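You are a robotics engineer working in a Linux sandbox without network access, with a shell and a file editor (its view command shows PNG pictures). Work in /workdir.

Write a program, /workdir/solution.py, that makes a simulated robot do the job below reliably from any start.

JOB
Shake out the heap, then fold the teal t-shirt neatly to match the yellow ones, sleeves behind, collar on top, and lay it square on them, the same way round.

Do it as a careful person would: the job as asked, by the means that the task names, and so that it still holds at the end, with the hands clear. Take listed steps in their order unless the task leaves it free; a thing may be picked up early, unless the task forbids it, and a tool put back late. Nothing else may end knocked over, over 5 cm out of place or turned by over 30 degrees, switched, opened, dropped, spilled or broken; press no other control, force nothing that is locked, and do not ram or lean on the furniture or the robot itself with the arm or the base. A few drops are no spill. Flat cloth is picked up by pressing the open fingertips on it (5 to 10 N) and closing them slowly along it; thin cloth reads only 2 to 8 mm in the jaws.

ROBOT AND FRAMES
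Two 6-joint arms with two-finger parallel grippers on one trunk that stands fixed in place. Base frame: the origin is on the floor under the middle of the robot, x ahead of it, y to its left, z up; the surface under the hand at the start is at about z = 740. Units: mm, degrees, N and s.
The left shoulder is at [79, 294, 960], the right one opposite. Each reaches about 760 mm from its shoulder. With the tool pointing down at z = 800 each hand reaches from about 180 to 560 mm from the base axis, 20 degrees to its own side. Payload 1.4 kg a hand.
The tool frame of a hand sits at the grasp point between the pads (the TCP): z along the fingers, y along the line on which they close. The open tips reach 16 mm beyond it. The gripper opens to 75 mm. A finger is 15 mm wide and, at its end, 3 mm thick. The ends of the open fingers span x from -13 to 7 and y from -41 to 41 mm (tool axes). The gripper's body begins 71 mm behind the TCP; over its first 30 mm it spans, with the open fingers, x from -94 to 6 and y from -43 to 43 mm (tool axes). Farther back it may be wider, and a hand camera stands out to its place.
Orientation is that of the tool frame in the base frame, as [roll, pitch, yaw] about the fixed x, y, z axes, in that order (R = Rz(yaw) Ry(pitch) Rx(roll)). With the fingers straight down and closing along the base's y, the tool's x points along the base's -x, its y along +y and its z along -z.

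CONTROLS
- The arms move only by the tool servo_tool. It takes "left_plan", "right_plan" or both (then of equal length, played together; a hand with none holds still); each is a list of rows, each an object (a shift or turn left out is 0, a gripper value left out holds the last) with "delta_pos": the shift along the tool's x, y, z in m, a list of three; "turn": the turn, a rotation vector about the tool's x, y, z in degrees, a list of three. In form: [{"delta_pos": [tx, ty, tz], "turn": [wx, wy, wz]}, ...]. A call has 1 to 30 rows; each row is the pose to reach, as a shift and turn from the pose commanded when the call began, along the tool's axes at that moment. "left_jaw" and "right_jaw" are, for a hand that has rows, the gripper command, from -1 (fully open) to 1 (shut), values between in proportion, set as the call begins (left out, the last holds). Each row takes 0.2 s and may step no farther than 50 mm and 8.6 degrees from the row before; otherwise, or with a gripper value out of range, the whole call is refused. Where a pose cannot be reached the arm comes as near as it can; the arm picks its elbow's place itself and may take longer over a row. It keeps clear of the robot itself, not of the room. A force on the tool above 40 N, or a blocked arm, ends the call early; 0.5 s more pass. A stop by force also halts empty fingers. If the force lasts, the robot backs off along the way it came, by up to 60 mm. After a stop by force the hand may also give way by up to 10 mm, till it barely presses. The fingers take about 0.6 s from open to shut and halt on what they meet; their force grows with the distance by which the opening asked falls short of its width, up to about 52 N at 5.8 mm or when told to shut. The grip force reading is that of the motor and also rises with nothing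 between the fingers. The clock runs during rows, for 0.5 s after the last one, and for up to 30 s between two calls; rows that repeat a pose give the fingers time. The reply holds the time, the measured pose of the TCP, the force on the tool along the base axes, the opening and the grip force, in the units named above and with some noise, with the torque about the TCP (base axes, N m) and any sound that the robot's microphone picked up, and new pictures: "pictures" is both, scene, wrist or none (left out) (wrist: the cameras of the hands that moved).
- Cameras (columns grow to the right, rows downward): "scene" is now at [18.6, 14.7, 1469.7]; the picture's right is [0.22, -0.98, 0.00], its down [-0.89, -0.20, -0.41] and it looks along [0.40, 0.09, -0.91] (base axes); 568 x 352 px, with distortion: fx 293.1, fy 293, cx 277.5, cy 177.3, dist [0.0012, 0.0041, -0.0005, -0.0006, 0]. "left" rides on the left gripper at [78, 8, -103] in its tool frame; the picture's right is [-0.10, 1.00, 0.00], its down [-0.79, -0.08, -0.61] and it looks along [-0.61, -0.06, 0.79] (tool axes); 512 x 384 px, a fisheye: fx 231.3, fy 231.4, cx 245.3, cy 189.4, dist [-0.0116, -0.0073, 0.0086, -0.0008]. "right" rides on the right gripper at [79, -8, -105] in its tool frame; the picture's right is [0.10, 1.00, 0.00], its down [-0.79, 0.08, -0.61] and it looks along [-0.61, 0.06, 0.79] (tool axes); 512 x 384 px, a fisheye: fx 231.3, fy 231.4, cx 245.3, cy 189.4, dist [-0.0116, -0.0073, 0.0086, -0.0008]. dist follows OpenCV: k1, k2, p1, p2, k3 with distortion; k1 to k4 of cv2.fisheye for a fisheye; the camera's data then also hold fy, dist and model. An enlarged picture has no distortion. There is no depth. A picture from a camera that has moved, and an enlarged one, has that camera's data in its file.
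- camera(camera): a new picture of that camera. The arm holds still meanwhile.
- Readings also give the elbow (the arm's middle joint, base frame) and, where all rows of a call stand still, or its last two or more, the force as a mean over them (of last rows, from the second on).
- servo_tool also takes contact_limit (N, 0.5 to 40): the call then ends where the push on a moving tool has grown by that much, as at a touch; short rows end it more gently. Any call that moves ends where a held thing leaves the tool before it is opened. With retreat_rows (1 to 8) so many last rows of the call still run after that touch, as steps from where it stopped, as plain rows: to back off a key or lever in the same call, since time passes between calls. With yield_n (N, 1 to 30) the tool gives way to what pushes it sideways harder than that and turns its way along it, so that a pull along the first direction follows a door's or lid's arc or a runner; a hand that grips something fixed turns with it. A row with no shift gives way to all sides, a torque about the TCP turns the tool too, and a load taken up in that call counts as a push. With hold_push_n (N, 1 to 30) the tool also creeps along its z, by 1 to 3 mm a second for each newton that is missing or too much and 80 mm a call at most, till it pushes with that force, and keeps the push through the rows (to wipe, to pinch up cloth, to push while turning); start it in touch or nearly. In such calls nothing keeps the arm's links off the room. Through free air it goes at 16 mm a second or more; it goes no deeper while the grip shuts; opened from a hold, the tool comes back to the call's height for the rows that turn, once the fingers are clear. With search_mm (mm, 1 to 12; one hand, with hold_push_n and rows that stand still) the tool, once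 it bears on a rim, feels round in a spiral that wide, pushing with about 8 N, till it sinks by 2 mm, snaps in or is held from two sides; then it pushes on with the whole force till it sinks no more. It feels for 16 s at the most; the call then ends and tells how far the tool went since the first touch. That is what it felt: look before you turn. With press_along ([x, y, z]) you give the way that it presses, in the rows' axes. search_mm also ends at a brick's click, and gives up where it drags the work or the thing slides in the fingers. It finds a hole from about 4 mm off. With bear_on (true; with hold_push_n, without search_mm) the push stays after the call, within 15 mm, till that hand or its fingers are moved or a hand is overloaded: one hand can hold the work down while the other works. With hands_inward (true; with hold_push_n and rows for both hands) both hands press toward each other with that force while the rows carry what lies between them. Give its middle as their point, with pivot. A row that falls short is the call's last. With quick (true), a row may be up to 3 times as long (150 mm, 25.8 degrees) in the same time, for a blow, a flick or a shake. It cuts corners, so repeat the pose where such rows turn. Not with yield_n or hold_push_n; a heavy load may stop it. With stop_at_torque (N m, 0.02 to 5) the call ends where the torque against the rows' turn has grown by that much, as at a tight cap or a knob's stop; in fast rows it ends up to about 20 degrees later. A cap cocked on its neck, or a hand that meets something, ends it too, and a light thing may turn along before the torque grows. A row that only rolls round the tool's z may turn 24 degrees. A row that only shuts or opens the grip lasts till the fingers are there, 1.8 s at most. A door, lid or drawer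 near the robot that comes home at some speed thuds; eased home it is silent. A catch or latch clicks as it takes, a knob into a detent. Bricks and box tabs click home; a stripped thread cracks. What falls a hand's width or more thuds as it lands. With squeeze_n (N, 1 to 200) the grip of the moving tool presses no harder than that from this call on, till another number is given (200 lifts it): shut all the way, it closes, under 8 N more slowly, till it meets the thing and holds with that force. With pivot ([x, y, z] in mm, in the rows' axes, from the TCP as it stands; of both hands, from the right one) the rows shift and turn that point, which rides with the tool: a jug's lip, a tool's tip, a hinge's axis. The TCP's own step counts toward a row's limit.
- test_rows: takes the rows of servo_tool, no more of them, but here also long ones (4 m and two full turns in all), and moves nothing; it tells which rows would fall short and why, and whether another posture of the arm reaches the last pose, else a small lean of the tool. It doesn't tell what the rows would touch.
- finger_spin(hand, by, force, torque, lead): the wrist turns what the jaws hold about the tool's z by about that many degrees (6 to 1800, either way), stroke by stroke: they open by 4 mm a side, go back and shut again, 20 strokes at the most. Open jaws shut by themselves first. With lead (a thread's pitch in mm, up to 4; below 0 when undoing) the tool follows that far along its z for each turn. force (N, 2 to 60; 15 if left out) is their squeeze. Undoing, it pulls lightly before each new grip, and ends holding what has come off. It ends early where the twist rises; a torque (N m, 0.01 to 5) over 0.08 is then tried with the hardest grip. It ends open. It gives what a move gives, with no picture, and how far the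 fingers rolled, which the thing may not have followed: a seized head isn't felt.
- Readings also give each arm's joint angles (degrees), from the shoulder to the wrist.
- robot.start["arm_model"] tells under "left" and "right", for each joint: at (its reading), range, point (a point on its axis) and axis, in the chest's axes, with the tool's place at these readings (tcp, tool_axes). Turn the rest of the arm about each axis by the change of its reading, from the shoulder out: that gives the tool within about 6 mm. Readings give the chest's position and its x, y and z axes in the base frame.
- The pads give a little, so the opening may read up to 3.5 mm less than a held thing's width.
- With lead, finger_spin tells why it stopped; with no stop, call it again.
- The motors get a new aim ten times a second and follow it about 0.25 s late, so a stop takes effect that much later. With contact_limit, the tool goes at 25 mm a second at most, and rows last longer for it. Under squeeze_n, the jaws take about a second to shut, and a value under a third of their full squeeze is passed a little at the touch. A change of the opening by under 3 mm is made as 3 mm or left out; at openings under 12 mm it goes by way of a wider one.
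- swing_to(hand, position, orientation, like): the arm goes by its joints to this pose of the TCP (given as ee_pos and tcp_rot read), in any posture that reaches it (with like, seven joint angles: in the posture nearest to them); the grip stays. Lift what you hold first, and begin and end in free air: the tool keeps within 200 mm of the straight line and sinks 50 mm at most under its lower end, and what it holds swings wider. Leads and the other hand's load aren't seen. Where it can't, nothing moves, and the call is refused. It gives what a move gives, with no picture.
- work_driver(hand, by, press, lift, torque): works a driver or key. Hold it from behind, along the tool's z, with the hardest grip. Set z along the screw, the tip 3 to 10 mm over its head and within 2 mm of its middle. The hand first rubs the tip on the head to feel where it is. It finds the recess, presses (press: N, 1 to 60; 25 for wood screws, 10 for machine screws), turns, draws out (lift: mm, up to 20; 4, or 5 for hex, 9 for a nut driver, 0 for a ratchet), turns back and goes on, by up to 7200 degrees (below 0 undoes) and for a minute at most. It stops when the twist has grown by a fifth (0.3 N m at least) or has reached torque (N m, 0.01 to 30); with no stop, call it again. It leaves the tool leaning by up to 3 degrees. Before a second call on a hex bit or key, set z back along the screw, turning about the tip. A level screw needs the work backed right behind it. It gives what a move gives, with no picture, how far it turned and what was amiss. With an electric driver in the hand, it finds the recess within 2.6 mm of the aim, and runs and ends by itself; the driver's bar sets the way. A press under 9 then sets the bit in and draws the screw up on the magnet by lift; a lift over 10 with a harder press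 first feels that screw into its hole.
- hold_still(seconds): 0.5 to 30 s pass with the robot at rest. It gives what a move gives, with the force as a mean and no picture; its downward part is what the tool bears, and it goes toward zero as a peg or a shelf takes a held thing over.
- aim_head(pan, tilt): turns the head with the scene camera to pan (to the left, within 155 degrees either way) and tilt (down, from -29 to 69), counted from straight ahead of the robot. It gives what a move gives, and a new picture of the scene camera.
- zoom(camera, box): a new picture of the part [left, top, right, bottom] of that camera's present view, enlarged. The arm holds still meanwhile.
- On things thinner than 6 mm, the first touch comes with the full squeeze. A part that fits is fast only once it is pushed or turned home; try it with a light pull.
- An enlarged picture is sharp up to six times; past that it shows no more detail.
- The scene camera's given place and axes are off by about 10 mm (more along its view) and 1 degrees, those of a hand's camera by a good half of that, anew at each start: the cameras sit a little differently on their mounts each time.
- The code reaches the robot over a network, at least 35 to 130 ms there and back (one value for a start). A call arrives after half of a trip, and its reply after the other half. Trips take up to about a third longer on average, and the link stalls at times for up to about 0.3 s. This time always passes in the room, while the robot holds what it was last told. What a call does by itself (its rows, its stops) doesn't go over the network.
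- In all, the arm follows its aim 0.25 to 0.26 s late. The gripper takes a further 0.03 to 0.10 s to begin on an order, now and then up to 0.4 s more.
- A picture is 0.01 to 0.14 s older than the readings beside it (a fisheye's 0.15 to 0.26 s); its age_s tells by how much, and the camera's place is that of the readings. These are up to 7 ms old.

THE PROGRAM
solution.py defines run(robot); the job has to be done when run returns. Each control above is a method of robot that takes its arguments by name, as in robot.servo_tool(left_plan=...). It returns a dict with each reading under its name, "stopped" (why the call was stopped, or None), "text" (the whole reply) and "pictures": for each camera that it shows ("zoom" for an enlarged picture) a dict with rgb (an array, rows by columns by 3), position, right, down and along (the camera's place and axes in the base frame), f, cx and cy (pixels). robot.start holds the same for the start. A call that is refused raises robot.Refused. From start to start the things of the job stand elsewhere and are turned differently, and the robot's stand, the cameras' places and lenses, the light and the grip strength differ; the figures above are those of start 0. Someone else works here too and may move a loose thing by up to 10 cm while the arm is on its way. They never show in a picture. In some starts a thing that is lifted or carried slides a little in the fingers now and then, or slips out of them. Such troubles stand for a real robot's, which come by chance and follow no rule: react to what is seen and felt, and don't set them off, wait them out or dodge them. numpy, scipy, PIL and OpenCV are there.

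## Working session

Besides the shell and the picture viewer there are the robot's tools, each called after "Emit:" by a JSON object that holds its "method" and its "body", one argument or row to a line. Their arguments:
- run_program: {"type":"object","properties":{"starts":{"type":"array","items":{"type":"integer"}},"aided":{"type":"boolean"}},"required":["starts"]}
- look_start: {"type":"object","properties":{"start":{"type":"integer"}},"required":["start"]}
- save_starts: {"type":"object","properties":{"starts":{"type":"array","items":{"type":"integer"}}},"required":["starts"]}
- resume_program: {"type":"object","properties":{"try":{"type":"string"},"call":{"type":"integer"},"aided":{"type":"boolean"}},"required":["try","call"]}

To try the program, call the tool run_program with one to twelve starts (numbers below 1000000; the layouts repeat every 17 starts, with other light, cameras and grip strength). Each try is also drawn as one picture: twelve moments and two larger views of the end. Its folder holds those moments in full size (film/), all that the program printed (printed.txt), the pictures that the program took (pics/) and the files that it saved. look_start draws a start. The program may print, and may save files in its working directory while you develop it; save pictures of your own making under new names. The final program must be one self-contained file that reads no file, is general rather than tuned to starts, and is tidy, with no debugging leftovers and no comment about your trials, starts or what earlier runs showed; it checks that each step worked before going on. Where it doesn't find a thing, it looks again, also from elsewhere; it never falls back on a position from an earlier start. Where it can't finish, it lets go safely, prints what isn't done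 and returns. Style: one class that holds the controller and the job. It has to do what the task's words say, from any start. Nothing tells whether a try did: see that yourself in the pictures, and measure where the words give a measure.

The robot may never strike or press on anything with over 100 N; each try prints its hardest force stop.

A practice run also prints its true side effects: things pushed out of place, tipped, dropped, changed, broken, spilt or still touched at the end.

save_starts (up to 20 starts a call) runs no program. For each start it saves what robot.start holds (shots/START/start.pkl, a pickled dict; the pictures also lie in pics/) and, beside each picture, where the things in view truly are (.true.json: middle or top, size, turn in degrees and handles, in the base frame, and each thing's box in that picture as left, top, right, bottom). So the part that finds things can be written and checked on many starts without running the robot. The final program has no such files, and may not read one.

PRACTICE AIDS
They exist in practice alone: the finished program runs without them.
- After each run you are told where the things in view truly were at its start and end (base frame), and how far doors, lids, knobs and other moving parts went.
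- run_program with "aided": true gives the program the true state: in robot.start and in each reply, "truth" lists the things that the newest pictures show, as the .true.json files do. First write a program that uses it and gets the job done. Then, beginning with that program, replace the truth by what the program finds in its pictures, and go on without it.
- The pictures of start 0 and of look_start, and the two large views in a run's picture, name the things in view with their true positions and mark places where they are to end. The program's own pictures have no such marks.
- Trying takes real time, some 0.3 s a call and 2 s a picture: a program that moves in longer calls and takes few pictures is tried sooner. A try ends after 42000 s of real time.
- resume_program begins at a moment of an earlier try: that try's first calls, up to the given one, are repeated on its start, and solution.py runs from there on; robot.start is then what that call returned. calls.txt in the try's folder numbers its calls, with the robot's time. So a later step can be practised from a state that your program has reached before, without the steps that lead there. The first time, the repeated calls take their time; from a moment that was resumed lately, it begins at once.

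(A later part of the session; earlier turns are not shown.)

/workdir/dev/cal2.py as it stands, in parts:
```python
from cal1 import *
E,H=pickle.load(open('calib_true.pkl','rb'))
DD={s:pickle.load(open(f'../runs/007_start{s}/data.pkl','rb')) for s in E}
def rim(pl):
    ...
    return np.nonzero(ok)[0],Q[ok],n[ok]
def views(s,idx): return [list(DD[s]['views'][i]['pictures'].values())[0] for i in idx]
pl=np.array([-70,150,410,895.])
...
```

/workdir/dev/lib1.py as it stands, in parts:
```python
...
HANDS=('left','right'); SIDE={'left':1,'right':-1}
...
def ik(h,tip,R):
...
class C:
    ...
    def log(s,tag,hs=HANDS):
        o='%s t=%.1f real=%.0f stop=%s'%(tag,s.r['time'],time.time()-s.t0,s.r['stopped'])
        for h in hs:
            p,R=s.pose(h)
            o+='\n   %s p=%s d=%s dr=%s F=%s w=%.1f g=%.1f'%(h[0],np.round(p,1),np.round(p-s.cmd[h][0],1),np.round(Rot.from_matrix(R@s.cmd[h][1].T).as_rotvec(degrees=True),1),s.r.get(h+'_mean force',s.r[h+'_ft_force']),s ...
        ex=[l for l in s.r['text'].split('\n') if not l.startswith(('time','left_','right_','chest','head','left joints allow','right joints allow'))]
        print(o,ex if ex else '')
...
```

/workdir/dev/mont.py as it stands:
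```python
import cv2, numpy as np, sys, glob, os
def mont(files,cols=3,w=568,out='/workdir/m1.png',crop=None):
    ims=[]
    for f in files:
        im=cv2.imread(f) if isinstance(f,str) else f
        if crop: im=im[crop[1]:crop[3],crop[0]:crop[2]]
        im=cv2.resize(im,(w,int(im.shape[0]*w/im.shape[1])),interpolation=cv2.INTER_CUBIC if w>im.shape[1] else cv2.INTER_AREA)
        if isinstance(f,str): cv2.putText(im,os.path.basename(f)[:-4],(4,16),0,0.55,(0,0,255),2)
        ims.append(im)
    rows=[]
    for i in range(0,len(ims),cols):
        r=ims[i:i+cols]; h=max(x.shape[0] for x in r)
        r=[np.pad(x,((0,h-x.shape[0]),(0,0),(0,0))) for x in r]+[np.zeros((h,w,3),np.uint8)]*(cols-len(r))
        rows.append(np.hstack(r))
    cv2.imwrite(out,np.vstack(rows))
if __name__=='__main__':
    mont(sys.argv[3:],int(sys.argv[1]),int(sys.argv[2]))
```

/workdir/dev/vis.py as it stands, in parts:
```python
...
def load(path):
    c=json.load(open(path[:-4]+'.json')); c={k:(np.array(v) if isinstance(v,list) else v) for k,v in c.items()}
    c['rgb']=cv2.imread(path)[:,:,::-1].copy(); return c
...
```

```bash
cd /workdir/dev && cat > col.py <<'EOF'
from lib1 import *
import pickle,re
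from scipy.optimize import minimize
np.set_printoptions(suppress=True,precision=1,linewidth=200)
D=pickle.load(open('../runs/007_start0/data.pkl','rb'))
def parts(h,tip,R):
    q,_=ik(h,tip,R); q=np.radians(q); a=q[0]; er=np.array([np.cos(a),np.sin(a),0]); up=np.array([0,0,1.])
    d=lambda t:er*np.sin(t)+up*np.cos(t)
    S=np.array([60,300*SIDE[h],960.])+20*er; El=S+264*d(q[1]); E2=El+60*d(q[1]+q[2]-np.pi/2); J4=E2+245*d(q[1]+q[2])
    ph=q[1]+q[2]+q[3]; W=J4+74*d(ph); M=W+60*d(ph-np.pi/2); tcp=tip-R@TIP; T=lambda *p:tcp+R@np.array(p,float)
    L=lambda a,b,n:list(np.linspace(a,b,n))
    return [L(S,E2,6),L(E2,J4,8),[J4],L(W,M,3),L(W,T(-44,0,-115),3),[T(x,y,-88) for x in (-72,-44,-16) for y in (-28,28)],L(T(78,0,-103),T(10,0,-130),3),[T(0,y,0) for y in (-25,25)]+[T(-25,y,-40) for y in (-25,25)]]
S=[];B=[]
for P,text,cmd in D['tests']:
    m=re.findall(r'\(row (\d+): ([^;]*); short by ([\d.]+)',text)
    if len(P)==2:
        if not m: ks=[(19,0),(17,0),(15,0)]
        elif 'other arm' in m[0][1]: k=min(int(x[0]) for x in m)-1; ks=[(k,1),(k-2,0)]
        else: continue
        for k,y in ks:
            A,Bp=[parts(h,*P[h][k]) for h in HANDS]
            S.append((np.array([[np.linalg.norm(np.array(a)[:,None]-np.array(b)[None],axis=-1).min() for b in Bp] for a in A]),y))
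    else:
        h=list(P)[0]
        if not m: ks=[(19,0)]
        elif 'body' in m[0][1]: k=int(m[0][0])-1; ks=[(k,1),(k-2,0)]
        else: continue
        for k,y in ks:
            f=lambda p:np.linalg.norm(np.maximum(np.abs(p-[42,0,850])-[122,434,7],0),axis=-1).min()
            B.append((np.array([f(np.array(a)) for a in parts(h,*P[h][k])[1:]]),y))
Ds=np.array([s[0] for s in S]); y=np.array([s[1] for s in S]); r0=np.array([45,40,45,38,35,25,25,12.])
def cl(r): return (Ds-r[:8,None]-r[None,:8]).reshape(len(Ds),-1).min(1)
r=minimize(lambda r:np.log1p(np.exp(cl(r)*(2*y-1)/4)).sum()+((r-r0)**2).sum()/200,r0,method='Powell').x
c=cl(r); print(r,len(y),y.sum()); print(np.sort(c[y==1])[::-1][:15],np.sort(c[y==0])[:15])
c=np.array([(b[0]-r[1:]).min() for b in B]); y=np.array([b[1] for b in B]); print(np.sort(c[y==1])[::-1][:15],np.sort(c[y==0])[:15])
EOF
time python3 col.py
```

```text
[45.  32.4 32.4 35.3 31.3  8.9  7.1  2.5] 446 61
[18.6 14.3  8.8  7.3  7.3  6.6  6.6  6.5  6.3  5.1  4.6  2.6  2.4  2.1  1.1] [-56.  -55.6 -53.3 -52.3 -47.1 -45.5 -34.9 -33.5 -31.3 -25.2 -24.9 -23.4 -18.8 -18.3  -7.9]
[69.6 61.  58.6 57.3 55.5 51.6 51.3 50.9 50.4 49.7 45.9 45.3 44.6 43.8 39.5] [-2.5  2.3  3.8  5.8  7.7  8.7 11.4 13.5 14.  16.5 17.1 18.6 18.7 18.9 18.9]
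real	0m0.887s
user	0m1.007s
sys	0m0.067s
```

```bash
cd /workdir/dev && cat >> col.py <<'EOF'
for P,text,cmd in D['tests'][200:]:
    m=re.findall(r'\(row (\d+): ([^;]*); short by ([\d.]+)',text); h=list(P)[0]
    k=int(m[0][0])-1 if m else 19
    A=parts(h,*P[h][k]); s=np.array([1,SIDE[h],1])
    print(m[0][1][-12:]+' '+m[0][2] if m else 'ok', 'tip',np.round(P[h][k][0]*s),'cam',np.round(A[6][0]*s),'body',np.round(min(A[5],key=lambda p:p[0])*s),'J4',np.round(A[2][0]*s))
EOF
python3 col.py | tail -60 | sort | cut -c1-130
```

```text
ok tip [ 65.  61. 937.] cam [  39.  150. 1047.] body [  39.   51. 1042.] J4 [  71.   48. 1196.]
ok tip [ 70.  84. 915.] cam [  62.   72. 1058.] body [  82.  150. 1000.] J4 [ 133.  196. 1128.]
ok tip [ 72.  86. 931.] cam [   1.  113. 1054.] body [  79.   54. 1035.] J4 [ 118.   67. 1186.]
ok tip [ 72. -32. 908.] cam [  50.  -28. 1050.] body [122. -69. 996.] J4 [ 191.  -68. 1127.]
ok tip [ 80. 203. 899.] cam [  66.  229. 1040.] body [ 80. 144. 990.] J4 [ 140.   82. 1120.]
ok tip [ 83.  98. 862.] cam [ 34.  66. 994.] body [ 94. 138. 962.] J4 [ 143.  138. 1108.]
ok tip [ 88. -12. 865.] cam [ 91.  41. 998.] body [  55. -100.  952.] J4 [  85. -107. 1106.]
ok tip [111.  -2. 878.] cam [112. 111. 967.] body [ 83. -36. 998.] J4 [ 108.   36. 1135.]
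ok tip [129. 320. 906.] cam [ 120.  332. 1049.] body [146. 256. 992.] J4 [ 235.  211. 1114.]
ok tip [133. 395. 886.] cam [ 122.  327. 1012.] body [109. 422. 988.] J4 [ 145.  459. 1137.]
ok tip [134. 161. 879.] cam [ 118.  156. 1022.] body [184. 204. 966.] J4 [ 272.  181. 1092.]
ok tip [146. 369. 876.] cam [ 71. 456. 962.] body [111. 367. 979.] J4 [ 135.  387. 1136.]
ok tip [159. 111. 882.] cam [132. 194. 997.] body [134.  95. 987.] J4 [ 167.   85. 1140.]
robot's body 10.0 tip [150. 315. 899.] cam [ 113.  403. 1008.] body [ 124.  304. 1004.] J4 [ 154.  298. 1159.]
robot's body 10.0 tip [167. 188. 835.] cam [117. 156. 966.] body [175. 230. 934.] J4 [ 230.  230. 1081.]
robot's body 10.0 tip [193. 331. 832.] cam [145. 304. 965.] body [192. 383. 928.] J4 [ 250.  406. 1073.]
robot's body 11.0 tip [156. 370. 896.] cam [ 102.  330. 1023.] body [153. 411. 996.] J4 [ 203.  423. 1145.]
robot's body 11.0 tip [161. 305. 826.] cam [139. 334. 965.] body [164. 250. 919.] J4 [ 236.  213. 1055.]
robot's body 11.0 tip [167. 151. 806.] cam [122. 173. 941.] body [176. 100. 901.] J4 [ 238.   74. 1043.]
robot's body 11.0 tip [174. 381. 820.] cam [ 67. 377. 915.] body [160. 408. 924.] J4 [ 157.  372. 1079.]
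robot's body 11.0 tip [194. 324. 851.] cam [ 85. 360. 938.] body [166. 305. 954.] J4 [ 157.  327. 1108.]
robot's body 11.0 tip [247. 257. 866.] cam [143. 297. 957.] body [223. 240. 970.] J4 [ 218.  271. 1123.]
robot's body 12.0 tip [148. 269. 870.] cam [ 123.  267. 1011.] body [199. 302. 959.] J4 [ 289.  277. 1087.]
robot's body 12.0 tip [167. 375. 845.] cam [ 60. 373. 942.] body [155. 403. 949.] J4 [ 153.  367. 1105.]
robot's body 13.0 tip [131. 138. 860.] cam [ 26.  94. 948.] body [102. 156. 963.] J4 [ 115.  129. 1120.]
robot's body 13.0 tip [164. 380. 896.] cam [120. 268. 974.] body [131. 364. 998.] J4 [ 141.  339. 1151.]
robot's body 13.0 tip [166. 116. 804.] cam [131. 135. 942.] body [184.  65. 897.] J4 [ 254.   37. 1034.]
robot's body 13.0 tip [169. 160. 822.] cam [ 71. 161. 927.] body [166. 132. 927.] J4 [ 177.  165. 1082.]
robot's body 13.0 tip [173. 121. 785.] cam [ 98.  98. 905.] body [178. 153. 888.] J4 [ 215.  136. 1040.]
robot's body 13.0 tip [177.  47. 811.] cam [125. 123. 921.] body [155.  29. 915.] J4 [ 186.   34. 1070.]
robot's body 14.0 tip [122.  91. 858.] cam [ 43.  41. 968.] body [109. 116. 963.] J4 [ 141.  101. 1118.]
robot's body 14.0 tip [163. 275. 840.] cam [104. 370. 930.] body [131. 275. 943.] J4 [ 144.  289. 1099.]
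robot's body 16.0 tip [150.  -3. 858.] cam [104.  21. 992.] body [166. -47. 956.] J4 [ 225.  -58. 1099.]
robot's body 16.0 tip [160.  71. 856.] cam [132. 176. 950.] body [131.  78. 960.] J4 [ 153.   95. 1114.]
robot's body 16.0 tip [166.  81. 792.] cam [117.  78. 927.] body [202. 111. 890.] J4 [ 257.   78. 1032.]
robot's body 17.0 tip [111.  -2. 860.] cam [  6.  44. 947.] body [ 81. -19. 963.] J4 [  92.   18. 1119.]
robot's body 19.0 tip [222. 251. 862.] cam [130. 299. 962.] body [202. 231. 967.] J4 [ 212.  256. 1122.]
robot's body 21.0 tip [229. 201. 852.] cam [138. 260. 947.] body [205. 188. 957.] J4 [ 211.  219. 1110.]
robot's body 23.0 tip [179.  70. 810.] cam [ 65.  46. 895.] body [151.  92. 912.] J4 [ 156.   68. 1069.]
robot's body 3.0 tip [156. 187. 862.] cam [ 65. 121. 952.] body [126. 199. 965.] J4 [ 146.  178. 1122.]
robot's body 3.0 tip [173. 201. 891.] cam [ 121.  274. 1003.] body [149. 179. 994.] J4 [ 178.  178. 1149.]
robot's body 4.0 tip [172. 142. 840.] cam [130. 224. 951.] body [148. 127. 945.] J4 [ 177.  127. 1099.]
robot's body 4.0 tip [173.  75. 807.] cam [ 95.  81. 928.] body [187.  46. 911.] J4 [ 219.   70. 1062.]
robot's body 4.0 tip [235. 308. 865.] cam [143. 272. 970.] body [221. 333. 970.] J4 [ 235.  313. 1125.]
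robot's body 5.0 tip [174. 376. 896.] cam [123. 285. 996.] body [ 146.  381. 1000.] J4 [ 165.  370. 1156.]
robot's body 5.0 tip [212. 326. 870.] cam [136. 306. 990.] body [217. 361. 973.] J4 [ 253.  346. 1125.]
robot's body 5.0 tip [224. 274. 880.] cam [129. 258. 987.] body [218. 302. 985.] J4 [ 229.  279. 1140.]
robot's body 5.0 tip [233. 248. 853.] cam [142. 299. 953.] body [212. 228. 958.] J4 [ 221.  252. 1112.]
robot's body 6.0 tip [145. 361. 886.] cam [ 60. 447. 964.] body [106. 362. 986.] J4 [ 125.  389. 1143.]
robot's body 6.0 tip [166. 282. 845.] cam [120. 322. 975.] body [158. 236. 943.] J4 [ 208.  214. 1091.]
robot's body 6.0 tip [168.  72. 778.] cam [132.  91. 916.] body [193.  25. 873.] J4 [ 263.    7. 1010.]
robot's body 6.0 tip [168. 231. 835.] cam [101. 218. 961.] body [185. 265. 936.] J4 [ 231.  244. 1086.]
robot's body 6.0 tip [180. 245. 870.] cam [ 129.  278. 1000.] body [179. 199. 968.] J4 [ 235.  182. 1115.]
robot's body 7.0 tip [169. 231. 840.] cam [ 90. 214. 959.] body [175. 263. 943.] J4 [ 209.  243. 1095.]
robot's body 7.0 tip [170. 268. 838.] cam [109. 350. 939.] body [143. 258. 942.] J4 [ 163.  268. 1098.]
robot's body 8.0 tip [167.  33. 858.] cam [111. 124. 954.] body [137.  29. 962.] J4 [ 160.   53. 1117.]
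robot's body 8.0 tip [167. 235. 822.] cam [117. 230. 957.] body [201. 269. 920.] J4 [ 266.  244. 1061.]
robot's body 8.0 tip [169. 123. 858.] cam [ 72. 104. 962.] body [160. 150. 962.] J4 [ 177.  129. 1118.]
robot's body 8.0 tip [204. 331. 897.] cam [ 124.  287. 1009.] body [ 192.  359. 1001.] J4 [ 217.  346. 1156.]
robot's body 8.0 tip [223. 284. 862.] cam [137. 304. 976.] body [222. 253. 966.] J4 [ 247.  273. 1120.]
```

```bash
cd /workdir/dev && cat > p_geom.py <<'EOF'
import cv2
import numpy as np
from scipy import ndimage
from scipy.optimize import least_squares
from scipy.spatial.transform import Rotation

HANDS = ("left", "right")
SIDE = {"left": 1, "right": -1}
OTHER = {"left": "right", "right": "left"}
TABLE = 740.0
UP = np.array([0.0, 0.0, 1.0])

# The robot's own build (mm): fingertip in the tool frame, base plate, arm links.
TIP = np.array([-3.0, 0.0, 16.0])
PLATE_BACK, PLATE_FRONT, PLATE_HALF, PLATE_TOP = -78.6, 163.6, 434.1, 856.5
UPPER_ARM, FOREARM, ELBOW_SET, WRIST_LINK = 264.0, 245.0, 60.0, 74.0
HAND_BALLS = np.array(
    [[-44, 0, -115, 32], [78, 0, -103, 22], [44, 0, -116, 12], [0, -22, 0, 6], [0, 22, 0, 6],
     [-28, -25, -40, 12], [-28, 25, -40, 12]]
    + [[x, y, -88, 18] for x in (-76, -44, -12) for y in (-28, 28)], float)
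RADII = np.r_[[42] * 3, [33] * 7, [36] * 2, HAND_BALLS[:, 3]]
YAWS, TILTS, ROLLS = np.arange(-180, 180, 10.0), np.arange(-40, 91, 5.0), np.arange(-50, 51, 10.0)


def unit(angle):
    return np.array([np.cos(np.radians(angle)), np.sin(np.radians(angle))])


def heading(vector):
    return float(np.degrees(np.arctan2(vector[1], vector[0])))


def wrap(angle, period=360.0):
    return (angle + period / 2) % period - period / 2


def at(xy, height):
    """The point that lies so high over the table."""
    return np.array([xy[0], xy[1], TABLE + height], float)


def orient(yaw=0.0, tilt=0.0, roll=0.0):
    """Fingers down, their tips leaning by tilt toward yaw. Without roll they close level."""
    angles = np.stack(np.broadcast_arrays(yaw, -np.asarray(tilt, float), roll), -1)
    return Rotation.from_euler("ZYX", angles, degrees=True).as_matrix() @ np.diag([-1.0, 1.0, -1.0])


def posture(hand, tip, rot):
    """For many hand orientations: the room left to the joints' ends, and balls that cover the arm."""
    tcp, x, z = tip - rot @ TIP, rot[..., 0], rot[..., 2]
    base = np.array([60.0, 300.0 * SIDE[hand], 960.0])
    wrist = tcp - 44.0 * x - 166.3 * z
    radius = np.linalg.norm((wrist - base)[:, :2], axis=1)
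    out = (wrist - base) * [1, 1, 0] / radius[:, None]

    def link(angle):
        return out * np.sin(angle)[:, None] + UP * np.cos(angle)[:, None]

    pitch = np.arctan2((z * out).sum(1), z[:, 2]) % (2 * np.pi)
    fourth = wrist - WRIST_LINK * link(pitch)
    shoulder = base + 20.0 * out
    ahead, height = ((fourth - shoulder) * out).sum(1), fourth[:, 2] - base[2]
    span, fore = np.hypot(ahead, height), np.hypot(FOREARM, ELBOW_SET)
    bend = np.arccos(np.clip((span**2 - UPPER_ARM**2 - fore**2) / (2 * UPPER_ARM * fore), -1, 1))
    q2 = np.arctan2(ahead, height) - np.arctan2(fore * np.sin(bend), UPPER_ARM + fore * np.cos(bend))
    q3 = bend + np.arctan2(ELBOW_SET, FOREARM)
    q5 = np.arcsin(np.clip((z * np.cross(UP, out)).sum(1), -1, 1))
    under = link(pitch + np.pi / 2)
    q6 = np.arctan2((np.cross(under, x) * z).sum(1), (under * x).sum(1))
    joints = np.degrees([q2, q3, pitch - q2 - q3, q5, q6])
    room = np.min([(UPPER_ARM + fore - 3 - span) / 2, 100 - np.abs(joints[0] - 15), 172 - joints[1],
                   87 - np.abs(joints[2]), 82 - np.abs(joints[3]), 115 - np.abs(joints[4])], axis=0)
    elbow = shoulder + UPPER_ARM * link(q2) + ELBOW_SET * link(q2 + q3 - np.pi / 2)
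    balls = [shoulder + (elbow - shoulder) * s for s in (0.5, 0.75, 1.0)]
    balls += [elbow + (fourth - elbow) * s for s in np.linspace(0.15, 1, 7)]
    balls += [wrist, wrist - 60.0 * under]
    on_hand = tcp[:, None] + np.einsum("nij,kj->nki", rot, HAND_BALLS[:, :3])
    return room, np.concatenate([np.stack(balls, 1), on_hand], 1)
EOF
cat > p_plan.py <<'EOF'
    # ------------------------------------------------------------------ planning

    def clearance(self, balls):
        """How far each posture keeps from the table, the wall, the side counter and the robot's base."""
        hand, radii = balls[:, 10:], RADII[10:]
        x, y, z = hand[..., 0], hand[..., 1], hand[..., 2]
        plate = np.hypot(np.maximum(x - PLATE_FRONT, 0), np.maximum(np.abs(z - PLATE_TOP + 8) - 8, 0))
        column = np.hypot(np.hypot(x - 60, np.abs(y) - 300), np.maximum(z - 980, 0)) - 68
        depth = balls[..., :2] @ self.table_axes[:, 0]
        counter = np.max([depth[:, 10:] - self.table_near, 380 - y, z - 925], axis=0)
        floor = np.where(radii > 15, z - TABLE, np.inf)
        near = (np.min([plate, column, counter, floor], axis=0) - radii).min(1)
        return np.minimum(near, (self.table_far + 5 - depth - RADII).min(1))

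    def plan(self, tracks, start=None):
        """Choose the hands' orientations along tracks of way() points; returns the poses and a cost.

        A dynamic programme over a grid of orientations keeps each hand near its wishes, within
        reach and clear of the room; the hands are planned in turn to keep clear of each other.
        """
        start = self.command if start is None else start
        grid = np.stack(np.meshgrid(YAWS, TILTS, ROLLS, indexing="ij"), -1)
        shape, grid = grid.shape[:3], grid.reshape(-1, 3)
        rots = orient(*grid.T)
        steps = [(wrap(YAWS[:, None] - YAWS) / 14) ** 2, ((TILTS[:, None] - TILTS) / 14) ** 2,
                 ((ROLLS[:, None] - ROLLS) / 14) ** 2]
        layers = {}
        for hand, track in tracks.items():
            layers[hand] = []
            for tip, yaw, wish in track:
                keep = np.nonzero(wish(*grid.T) < 60)[0]
                rot = Rotation.from_euler("z", yaw, degrees=True).as_matrix() @ rots[keep]
                room, balls = posture(hand, tip, rot)
                cost = wish(*grid[keep].T) + 20 * np.maximum(2 - room, 0) + 0.3 * np.maximum(7 - room, 0)
                if not layers[hand] and hand in start:
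                    turn = np.arccos(np.clip(((rot * start[hand][1]).sum((1, 2)) - 1) / 2, -1, 1))
                    cost += (np.degrees(turn) / 20) ** 2
                good = cost < cost.min() + 120
                keep, rot, balls, cost = keep[good], rot[good], balls[good], cost[good]
                cost += 4 * np.maximum(10 - self.clearance(balls), 0)
                layers[hand].append((keep, rot, balls.astype(np.float32), cost))

        def solve(hand, others, margin):
            total, history = np.zeros(shape), []
            for (keep, _, balls, cost), other in zip(layers[hand], others):
                for axis, step in enumerate(steps):
                    total = np.moveaxis((np.moveaxis(total, axis, -1)[..., None] + step).min(-2), -1, axis)
                here = total.ravel()[keep] + cost
                live = np.nonzero(here < here.min() + 150)[0]
                if other is not None:
                    flat = balls[live].reshape(-1, 3)
                    square = (flat**2).sum(1)[:, None] + (other**2).sum(1) - 2 * flat @ other.T
                    gap = (np.sqrt(np.maximum(square, 0)) - RADII).min(1).reshape(len(live), -1) - RADII
                    here[live] += margin * np.maximum(16 - gap.min(1), 0)
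                total = np.full(shape, 1e9)
                total.ravel()[keep[live]] = here[live]
                history.append(total.ravel())
            picks = [history[-1].argmin()]
            for earlier in history[-2::-1]:
                i, j, k = np.unravel_index(picks[0], shape)
                picks.insert(0, (earlier + (steps[0][i][:, None, None] + steps[1][j][:, None] + steps[2][k]).ravel()).argmin())
            return [np.searchsorted(layer[0], p) for layer, p in zip(layers[hand], picks)], history[-1].min()

        count = len(next(iter(tracks.values())))
        bodies = {h: [None] * count for h in HANDS}
        for hand in set(start) - set(tracks):
            bodies[hand] = [posture(hand, start[hand][0], start[hand][1][None])[1][0]] * count
        picks, costs = {}, {}
        for margin in (0.1, 0.6, 3.0) if len(tracks) > 1 else (3.0,):
            for hand in tracks:
                picks[hand], costs[hand] = solve(hand, bodies[OTHER[hand]], margin)
                bodies[hand] = [layer[2][i] for layer, i in zip(layers[hand], picks[hand])]
        poses = {h: [(point[0], layer[1][i]) for point, layer, i in zip(tracks[h], layers[h], picks[h])] for h in tracks}
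        return poses, sum(costs.values())
EOF
cat >> p_geom.py <<'EOF'


def way(tip, yaw, yaw_play=None, tilt=0.0, tilt_play=25.0, roll_play=25.0):
    """A point of a fingertip's track, with the wished orientation and how far it may stray (degrees).

    yaw is the direction of the ridge of cloth between the fingers, either way round.
    """
    def wish(yaws, tilts, rolls):
        cost = ((tilts - tilt) / tilt_play) ** 2 + (rolls / roll_play) ** 2
        return cost if yaw_play is None else cost + (wrap(yaws, 180) / yaw_play) ** 2

    return np.asarray(tip, float), yaw, wish
EOF
cat > s1.py <<'EOF'
import time,sys
exec(open('p_geom.py').read()+'\nclass P:\n'+open('p_plan.py').read())
p=P(); p.table_axes=np.eye(2); p.table_near=180; p.table_far=690; p.command={}
def ang(R):
    a=Rotation.from_matrix(R@np.diag([-1,1,-1.])).as_euler('ZYX',degrees=True); return '%d/%d/%d'%(round(a[0]),round(-a[1]),round(a[2]))
def side(C,al,sg,arc):
    u=unit(al); v=unit(al+90); T={}
    for h,uu in (('left',180),('right',-180)):
        q=C+uu*u+sg*92*v
        T[h]=[way(at(q,0),al,6,roll_play=1)]+[way(at(q+sg*a*v,z),al,10) for a,z in arc]
    return T
def half(C,al,w=70):
    u=unit(al); v=unit(al+90); T={}
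    for h in HANDS:
        q=C+SIDE[h]*w*v
        T[h]=[way(at(q,0),al+90,4,roll_play=1),way(at(q,120),al+90,10),way(at(q,210),al+90,10)]
    return T
if __name__=='__main__':
  for al in (40,50,60,70,85):
    for cx in (340,380,420):
      o=[]
      for cy in (-60,0,60):
        C=np.array([cx,cy]); t=time.time()
        o.append([round(p.plan(T)[1]) for T in (side(C,al,1,[(-100,185),(20,5)]),side(C,al,-1,[(-140,185),(10,5)]),half(C,al))])
      print(al,cx,o,round(time.time()-t,2))
EOF
python3 s1.py
```

```text
40 340 [[33, 6, 4], [33, 1, 4], [35, 1, 4]] 0.8
40 380 [[8, 21, 5], [9, 6, 4], [13, 3, 4]] 0.74
40 420 [[5, 60, 4], [6, 21, 4], [5, 8, 5]] 0.7
50 340 [[34, 5, 3], [35, 0, 4], [36, 0, 4]] 0.79
50 380 [[6, 17, 4], [6, 4, 4], [7, 1, 5]] 0.78
50 420 [[2, 38, 5], [2, 10, 6], [2, 5, 6]] 0.74
60 340 [[17, 1, 5], [19, 0, 5], [20, 0, 7]] 0.76
60 380 [[3, 15, 5], [2, 1, 5], [3, 0, 6]] 0.77
60 420 [[1, 36, 6], [1, 8, 11], [0, 2, 7]] 0.74
70 340 [[7, 0, 8], [7, 0, 8], [8, 0, 8]] 0.77
70 380 [[0, 1, 5], [0, 0, 6], [0, 0, 8]] 0.77
70 420 [[1, 15, 8], [1, 5, 10], [0, 1, 13]] 0.77
85 340 [[1, 0, 8], [1, 0, 8], [1, 0, 10]] 0.81
85 380 [[0, 0, 8], [0, 0, 8], [0, 0, 12]] 0.8
85 420 [[0, 0, 9], [0, 0, 11], [0, 0, 13]] 0.79
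```

```bash
cd /workdir/dev && cat > p_vis.py <<'EOF'


class View:
    """A picture with its camera's geometry; mount is the camera's error on its mount (degrees, mm)."""

    def __init__(self, picture, mount=np.zeros(6)):
        self.picture, self.rgb = picture, picture["rgb"]
        axes = np.stack([picture["right"], picture["down"], picture["along"]], 1)
        self.position = picture["position"] + axes @ mount[3:]
        self.axes = axes @ Rotation.from_rotvec(mount[:3], degrees=True).as_matrix()

    def project(self, points):
        c = self.picture
        x, y, z = np.moveaxis((np.asarray(points, float) - self.position) @ self.axes, -1, 0)
        k = c.get("dist")
        if c.get("model") == "fisheye":
            r = np.hypot(x, y) + 1e-9
            t = np.arctan2(r, z)
            gain = t * np.polyval([k[3], k[2], k[1], k[0], 1], t * t) / r
            x, y = x * gain, y * gain
        else:
            x, y = x / np.maximum(z, 1), y / np.maximum(z, 1)
            if k is not None:
                r = np.minimum(x * x + y * y, 4)
                gain = np.polyval([k[4], k[1], k[0], 1], r)
                x, y = (x * gain + 2 * k[2] * x * y + k[3] * (r + 2 * x * x),
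                        y * gain + 2 * k[3] * x * y + k[2] * (r + 2 * y * y))
        return np.stack([c["f"] * x + c["cx"], c.get("fy", c["f"]) * y + c["cy"]], -1)

    def sample(self, points):
        """The colours seen at a grid of points; black outside the picture."""
        pixels = self.project(points).astype(np.float32)
        return cv2.remap(self.rgb, pixels[..., 0], pixels[..., 1], cv2.INTER_LINEAR)
EOF
cat > v1.py <<'EOF'
exec(open('p_geom.py').read()+open('p_vis.py').read())
import pickle
from mont import mont
E,H=pickle.load(open('calib_true.pkl','rb')); ims=[]
for s in [0,1,2,3,5,7,9,10,12,13,15,16]:
    D=pickle.load(open(f'../runs/007_start{s}/data.pkl','rb'))
    v=View(D['views'][4]['pictures']['scene'],E.get(s,np.zeros(6)))
    G=np.stack(np.broadcast_arrays(np.arange(850,50,-2.5)[:,None],np.arange(900,-500,-2.5)[None],740),-1)
    im=v.sample(G)[...,::-1].copy(); cv2.putText(im,str(s),(5,20),0,.7,(0,0,255),2)
    for x in (200,400,600,800):
        for y in range(-400,900,200): cv2.circle(im,(int((900-y)/2.5),int((850-x)/2.5)),2 if y else 3,(0,0,255),-1)
    ims.append(im)
mont(ims,3,560)
EOF
python3 v1.py
```

```text
(no output)
```

View /workdir/m1.png

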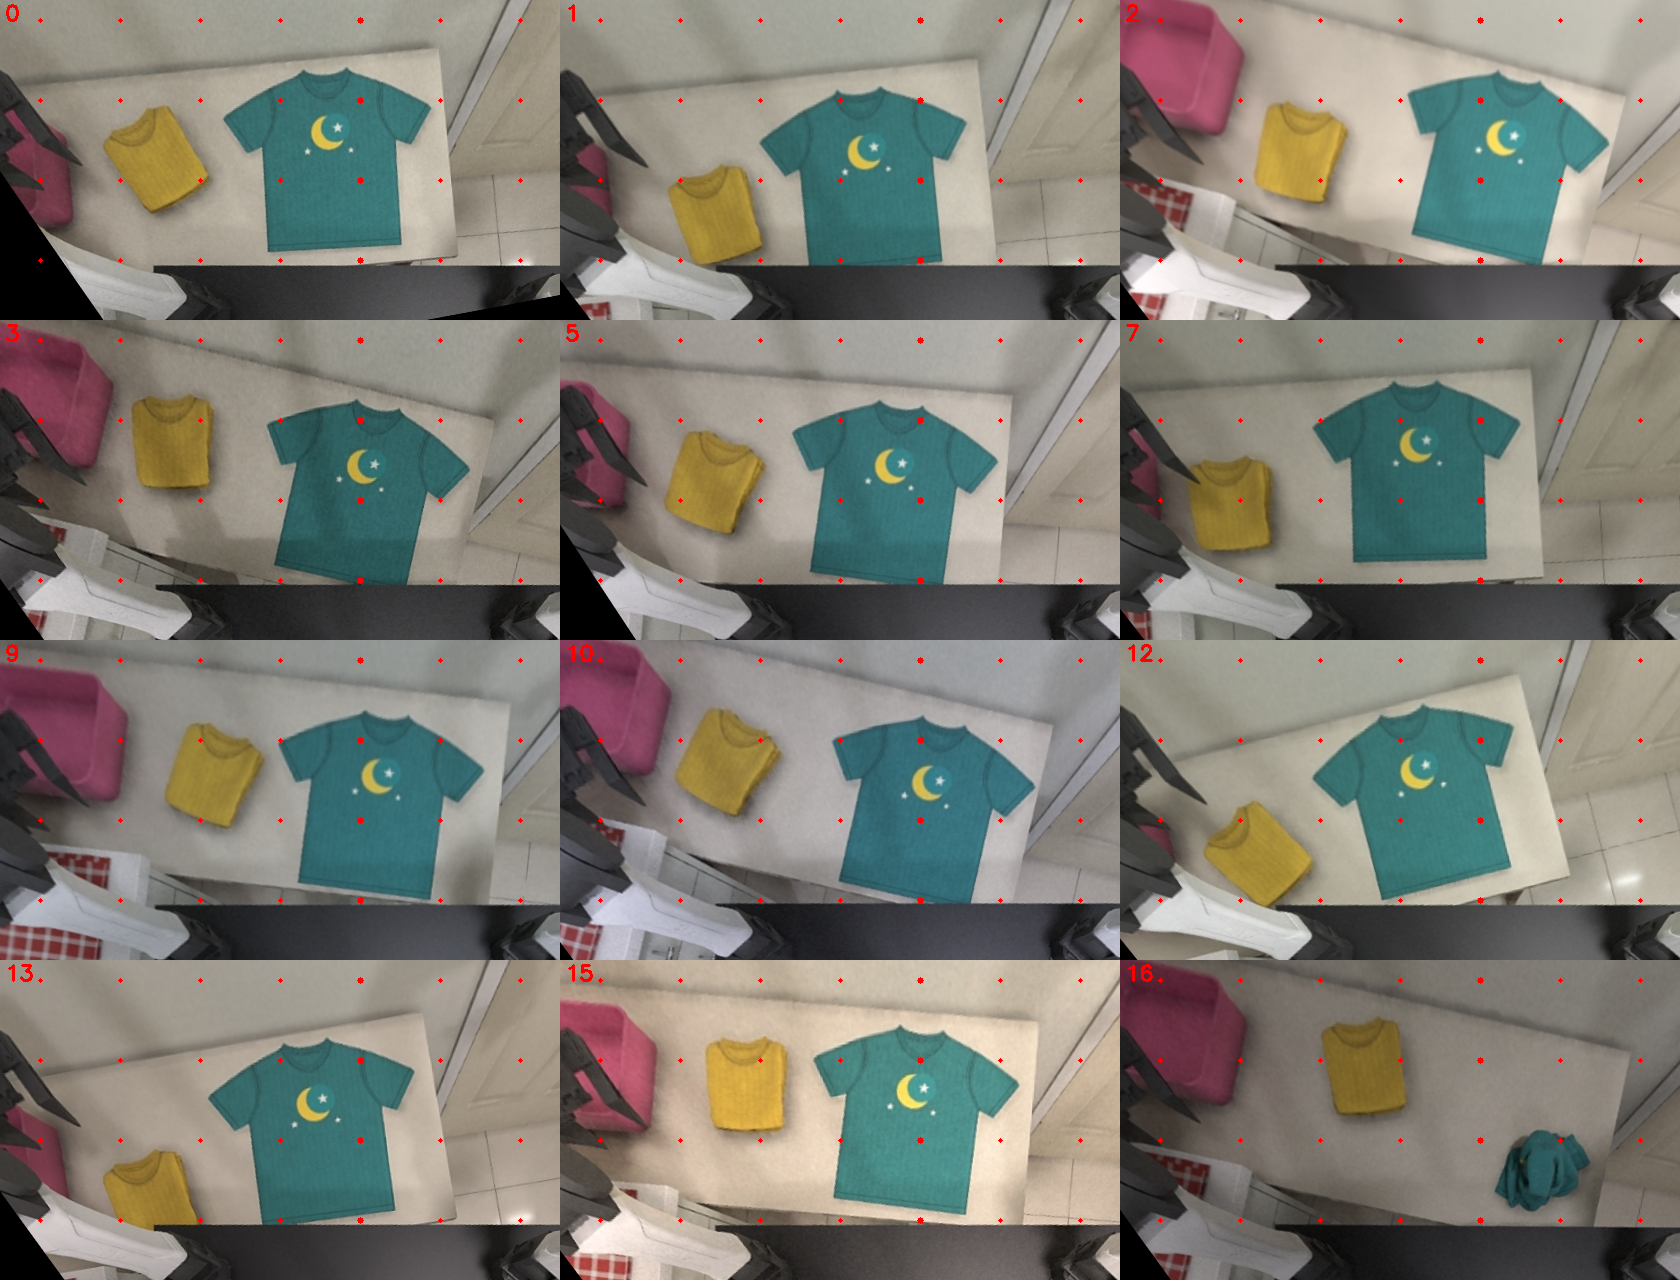

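```bash
cd /workdir/dev && cat > p_ctl.py <<'EOF'


class Trouble(Exception):
    """A step did not go as planned."""


class ShirtFolder:
    def __init__(self, robot):
        self.robot = robot
        self.reply = robot.start
        self.command = {h: self.measured(h) for h in HANDS}
        self.adrift = set()
        self.mount = np.zeros(6)
        self.table_axes, self.table_near, self.table_far, self.table_right = np.eye(2), 170.0, 620.0, -100.0

    # ------------------------------------------------------------------ motion

    def measured(self, hand):
        rot = Rotation.from_euler("xyz", self.reply[hand + "_tcp_rot"], degrees=True).as_matrix()
        return np.array(self.reply[hand + "_ee_pos"], float) + rot @ TIP, rot

    def rows(self, hand, poses):
        tip, rot = self.command[hand]
        return [{"delta_pos": (rot.T @ (p - r @ TIP - tip + rot @ TIP) / 1000).tolist(),
                 "turn": Rotation.from_matrix(rot.T @ r).as_rotvec(degrees=True).tolist()} for p, r in poses]

    def play(self, paths, opening=None, **options):
        """Send one pose a row; raises Trouble where an arm was stopped or fell short."""
        for first in range(0, len(next(iter(paths.values()))), 30):
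            call = dict(options)
            for hand, poses in paths.items():
                call[hand + "_plan"] = self.rows(hand, poses[first:first + 30])
                width = opening.get(hand) if isinstance(opening, dict) else opening
                if width is not None:
                    call[hand + "_jaw"] = 1 - width / 37.5
            self.reply = self.robot.servo_tool(**call)
            short = [line for line in self.reply["text"].splitlines() if "out of reach" in line]
            if self.reply["stopped"] or short:
                self.command.update({h: self.measured(h) for h in paths})
                self.adrift.update(paths)
                raise Trouble(self.reply["stopped"] or short[0])
            self.command.update({h: poses[first:first + 30][-1] for h, poses in paths.items()})

    def move(self, routes, step=46.0, rest=0, **options):
        """Take the hands together through their poses, in rows of at most step mm."""
        limit = 24.0 if options.get("quick") else 8.2
        paths, last = {h: [] for h in routes}, {h: self.command[h] for h in routes}
        for goals in zip(*routes.values()):
            goals = dict(zip(routes, goals))
            turns = {h: Rotation.from_matrix(goals[h][1] @ last[h][1].T).as_rotvec() for h in routes}
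            count = 1
            for hand in routes:
                angle = np.linalg.norm(turns[hand])
                reach = np.linalg.norm(goals[hand][0] - last[hand][0]) + 16.5 * angle
                count = max(count, int(np.ceil(max(reach / step, np.degrees(angle) / limit))))
            for hand in routes:
                tip, rot = last[hand]
                paths[hand] += [(tip + (goals[hand][0] - tip) * s, Rotation.from_rotvec(turns[hand] * s).as_matrix() @ rot)
                                for s in np.arange(1, count + 1) / count]
            last = goals
        self.play({h: paths[h] + [last[h]] * rest for h in routes}, **options)

    def jaws(self, hands, opening, rows=3):
        self.play({h: [self.command[h]] * rows for h in hands}, opening)

    def holds(self, hand):
        return 0.8 < self.reply[hand + "_width"] < 25

    def rest_track(self, hand, tip, yaw):
        """From tip out to the hand's resting place beside the head camera's view."""
        home = np.array([310.0, 490.0 * SIDE[hand], 970.0])
        middle = np.r_[max((tip[0] + home[0]) / 2, 280), (tip[1] + home[1]) / 2, max(tip[2], 920)]
        return [way(middle, yaw, tilt=15), way(home, yaw, tilt=15)]

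    def park(self):
        """Lift the hands and take them aside, and take up exact commands again after a stop."""
        tracks = {}
        for hand in HANDS:
            tip = self.command[hand][0]
            tracks[hand] = self.rest_track(hand, tip, 0)
            if np.linalg.norm(tracks[hand][-1][0] - tip) < 25:
                del tracks[hand]
                continue
            lifted = np.r_[max(tip[0], 215), tip[1], max(tip[2], min(tip[2] + 100, 900))]
            tracks[hand].insert(0, way(lifted, 0))
        if tracks:
            self.move(self.plan(tracks)[0])
        for hand in sorted(self.adrift):
            tip, rot = self.command[hand]
            angles = Rotation.from_matrix(rot).as_euler("xyz", degrees=True)
            self.reply = self.robot.swing_to(hand=hand, position=(tip - rot @ TIP).tolist(), orientation=angles.tolist())
            self.adrift.discard(hand)

    def approach_track(self, hand, spot, yaw, yaw_play, height=0.0):
        """From where the hand is down onto a spot, the fingertips level; the last point is the touch."""
        over = at((max(spot[0], 215), spot[1]), height + 100)
        middle = (self.command[hand][0] + over) / 2
        middle[0], middle[2] = max(middle[0], 260), max(middle[2], 900)
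        return [way(middle, yaw, tilt=10), way(over, yaw, 40), way(at(spot, height), yaw, yaw_play, roll_play=1)]

    def pinch(self, routes, opening=30.0):
        """Follow the approach, press the open fingertips on the cloth and close them along it."""
        goals = {h: route[-1] for h, route in routes.items()}
        self.move({h: route[:-1] + [(goals[h][0] + 18 * UP, goals[h][1])] for h, route in routes.items()}, opening=opening)
        press = {}
        for hand, (tip, rot) in goals.items():
            lag = (self.measured(hand)[0] - tip) * [1, 1, 0]
            reach = np.hypot(tip[0] - 60, tip[1] - 300 * SIDE[hand])
            depth = np.clip(3 + 10 * (reach / 360) ** 2, 11, 36)
            press[hand] = [(tip - lag, rot), (tip - lag - depth * UP, rot)]
        self.move(press, step=25)
        self.jaws(routes, 0, rows=4)
        if not all(self.holds(h) for h in routes):
            raise Trouble("the fingers closed on nothing")
EOF
cat > p_see.py <<'EOF'
    # ------------------------------------------------------------------ seeing

    def calibrate(self):
        """Find how the head camera sits on its mount from the edges of the robot's own base plate."""
        pictures = []
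        for pan, tilt in ((-35, 64), (45, 64), (8, 69)):
            self.reply = self.robot.aim_head(pan=pan, tilt=tilt)
            pictures.append(self.reply["pictures"]["scene"])
        corners = np.array([[PLATE_FRONT, -PLATE_HALF, PLATE_TOP], [PLATE_FRONT, PLATE_HALF, PLATE_TOP],
                            [PLATE_BACK, PLATE_HALF, PLATE_TOP], [PLATE_BACK, -PLATE_HALF, PLATE_TOP]])
        sides = [(corners[i], corners[(i + 1) % 4], n) for i, n in enumerate((90, 40, 90, 40))]
        rim = np.vstack([np.linspace(a, b, n + 2)[1:-1] for a, b, n in sides])
        outward = np.vstack([np.tile(np.cross(b - a, UP) / np.linalg.norm(b - a), (n, 1)) for a, b, n in sides])

        def edge_points(picture, reach):
            view = View(picture, self.mount)
            pixels = view.project(rim)
            along = view.project(rim + np.cross(UP, outward)) - pixels
            normal = along[:, ::-1] * [-1, 1] / np.linalg.norm(along, axis=1)[:, None]
            offsets = np.arange(-reach - 3, reach + 3.1, 0.25)
            probe = (pixels[:, None] + normal[:, None] * offsets[:, None]).astype(np.float32)
            green = cv2.GaussianBlur(view.rgb[..., 1].astype(np.float32), (0, 0), 0.7)
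            line = cv2.remap(green, probe[..., 0], probe[..., 1], cv2.INTER_CUBIC, borderMode=cv2.BORDER_REPLICATE)
            rise = (line[:, 16:-8] - line[:, 8:-16]) * (line[:, 24:] > 1.5 * line[:, :-24] + 10)
            best = rise.argmax(1)
            found = pixels + normal * offsets[12 + best][:, None]
            good = (rise.max(1) > 12) & (best > 0) & (best < rise.shape[1] - 1)
            good &= ((found > 5) & (found < np.array(green.shape[::-1]) - 6)).all(1)
            return picture, rim[good], found[good], normal[good]

        def misfit(mount, seen):
            gaps = [((View(p, mount).project(points) - found) * normal).sum(1) for p, points, found, normal in seen]
            return np.concatenate(gaps + [0.3 * mount / [1, 1, 1, 10, 10, 15]])

        for reach in (26, 12, 5, 2):
            seen = [edge_points(p, reach) for p in pictures]
            fit = least_squares(misfit, self.mount, args=(seen,), loss="cauchy", f_scale=reach / 6,
                                x_scale=[1, 1, 1, 10, 10, 10])
            self.mount = fit.x
        if (np.abs(fit.fun) < 0.7).sum() < 120:
            raise Trouble("the base plate was not seen well enough to calibrate the head camera")
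        return View(pictures[-1], self.mount)

    def find_table(self, view):
        """The table's far, right and near edges, as offsets along its own axes."""
        depths, sides = np.arange(60.0, 860, 2), np.arange(-520.0, 560, 2)

        def slopes(angle):
            axes = np.stack([unit(angle), unit(angle + 90)], 1)
            flat = np.stack(np.meshgrid(depths, sides, indexing="ij"), -1) @ axes.T
            colour = view.sample(np.dstack([flat, np.full(flat.shape[:2], TABLE)])).astype(np.float32) + 1
            bare = (colour.min(-1) > 0.62 * colour.max(-1)) & (colour.max(-1) > 40) & (flat[..., 0] > 195)
            bare = cv2.erode(bare.astype(np.uint8), np.ones((9, 9), np.uint8))
            gray = cv2.GaussianBlur(np.log(colour[..., 0]), (0, 0), 1.0)
            return axes, bare, [np.clip(g, -0.015, 0.015) * bare for g in np.gradient(gray)]

        def far_edge(angle):
            darker = -slopes(angle)[2][0][:, sides > -200].mean(1) * (depths > 520)
            return darker.max(), angle, depths[darker.argmax()]

        angle = max(far_edge(a) for a in np.arange(-30, 31, 2.0))[1]
        _, angle, self.table_far = max(far_edge(a) for a in angle + np.arange(-1.5, 1.6, 0.5))
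        self.table_axes, bare, (deeper, leftward) = slopes(angle)
        top = (depths > self.table_far - 380) & (depths < self.table_far - 10)
        self.table_right = sides[(leftward[top].mean(0) * (sides < 50)).argmax()]
        front = np.abs(deeper[:, sides > self.table_right]).sum(1) / (bare[:, sides > self.table_right].sum(1) + 60)
        front *= (depths < self.table_far - 480) & (depths > self.table_far - 540)
        self.table_near = depths[front.argmax()] if front.max() > 0.004 else self.table_far - 520

    def enlarge(self, points):
        """An enlarged picture from the head camera that shows these points."""
        pixels = self.head.project(points)
        size = np.array(self.head.rgb.shape[1::-1])
        low, high = np.clip(pixels.min(0), 0, size - 20), np.clip(pixels.max(0), 20, size)
        self.reply = self.robot.zoom(camera="scene", box=[int(v) for v in (*low, *high)])
        return View(self.reply["pictures"]["zoom"], self.mount)
EOF
cat > build.sh <<'EOF'
#!/bin/bash
# usage: build.sh out parts...
cd /workdir/dev; out=$1; shift; cat "$@" > $out; python3 -m py_compile $out
EOF
chmod +x build.sh; echo > nl.py
cat > v2.py <<'EOF'
exec(''.join(open(f).read()+'\n' for f in ['p_geom.py','p_vis.py','p_ctl.py','p_plan.py','p_see.py']))
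import pickle,time
E,H=pickle.load(open('calib_true.pkl','rb')); ims=[]
for s in [0,1,2,3,5,7,9,10,12,13,15,16]:
    D=pickle.load(open(f'../runs/007_start{s}/data.pkl','rb'))
    class Rb:
        start=D['start']; it=iter([3,1,0])
        def aim_head(self,**k): return D['views'][next(self.it)]
    t=time.time();c=ShirtFolder(Rb()); v=c.calibrate(); c.find_table(v)
    print(s,np.round(c.mount-E.get(s,0),1),round(heading(c.table_axes[:,0]),1),c.table_far,c.table_far-c.table_near,c.table_right,round(time.time()-t,1), np.round(np.array(D['start']['truth'][0]['neck'][:2])@c.table_axes-[c.table_far,c.table_right]))
EOF
python3 v2.py
```

```text
0 [-0.1  0.  -0.  -1.1 -0.3  1.5] 5.5 708.0 484.0 -266.0 1.7 [-40. 290.]
1 [ 0.1 -0.2  0.1  3.5  0.8 -1.2] 6.0 690.0 520.0 -216.0 1.6 [-63. 303.]
2 [ 0.2  0.1 -0.1 -3.   1.7 -1.3] -14.0 686.0 518.0 -202.0 1.5 [-37. 268.]
3 [ 0.1  0.1 -0.1 -2.4  0.9 -0.4] -13.0 664.0 522.0 -192.0 1.5 [-46. 293.]
5 [ 0.  -0.   0.   0.5  0.2  0.5] -4.0 680.0 490.0 -184.0 1.5 [-57. 278.]
7 [ 0.1  0.1 -0.1 -2.3  1.1 -0.6] 4.0 720.0 516.0 -176.0 1.5 [-28. 289.]
9 [ 0.  -0.1  0.1  2.1  0.3 -0.3] -6.0 732.0 522.0 -298.0 1.5 [-77. 302.]
10 [-0.   0.   0.  -0.2 -0.4  0.5] -12.5 698.0 518.0 -184.0 1.5 [-68. 267.]
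12 [ 0.3 -0.2  0.1  3.3  2.9 -1.5] 14.5 722.0 520.0 -288.0 1.5 [-34. 308.]
13 [ 0.  -0.1  0.1  1.2  0.5  0.7] 10.0 686.0 486.0 -278.0 1.5 [-39. 301.]
15 [ 0.2 -0.1  0.1  1.9  1.7 -1.5] -4.5 722.0 520.0 -244.0 1.4 [-59. 293.]
16 [-0.2  0.4 -0.5 -5.7 -4.9 -0.5] -11.5 696.0 516.0 -246.0 1.5 [-267.  143.]
```

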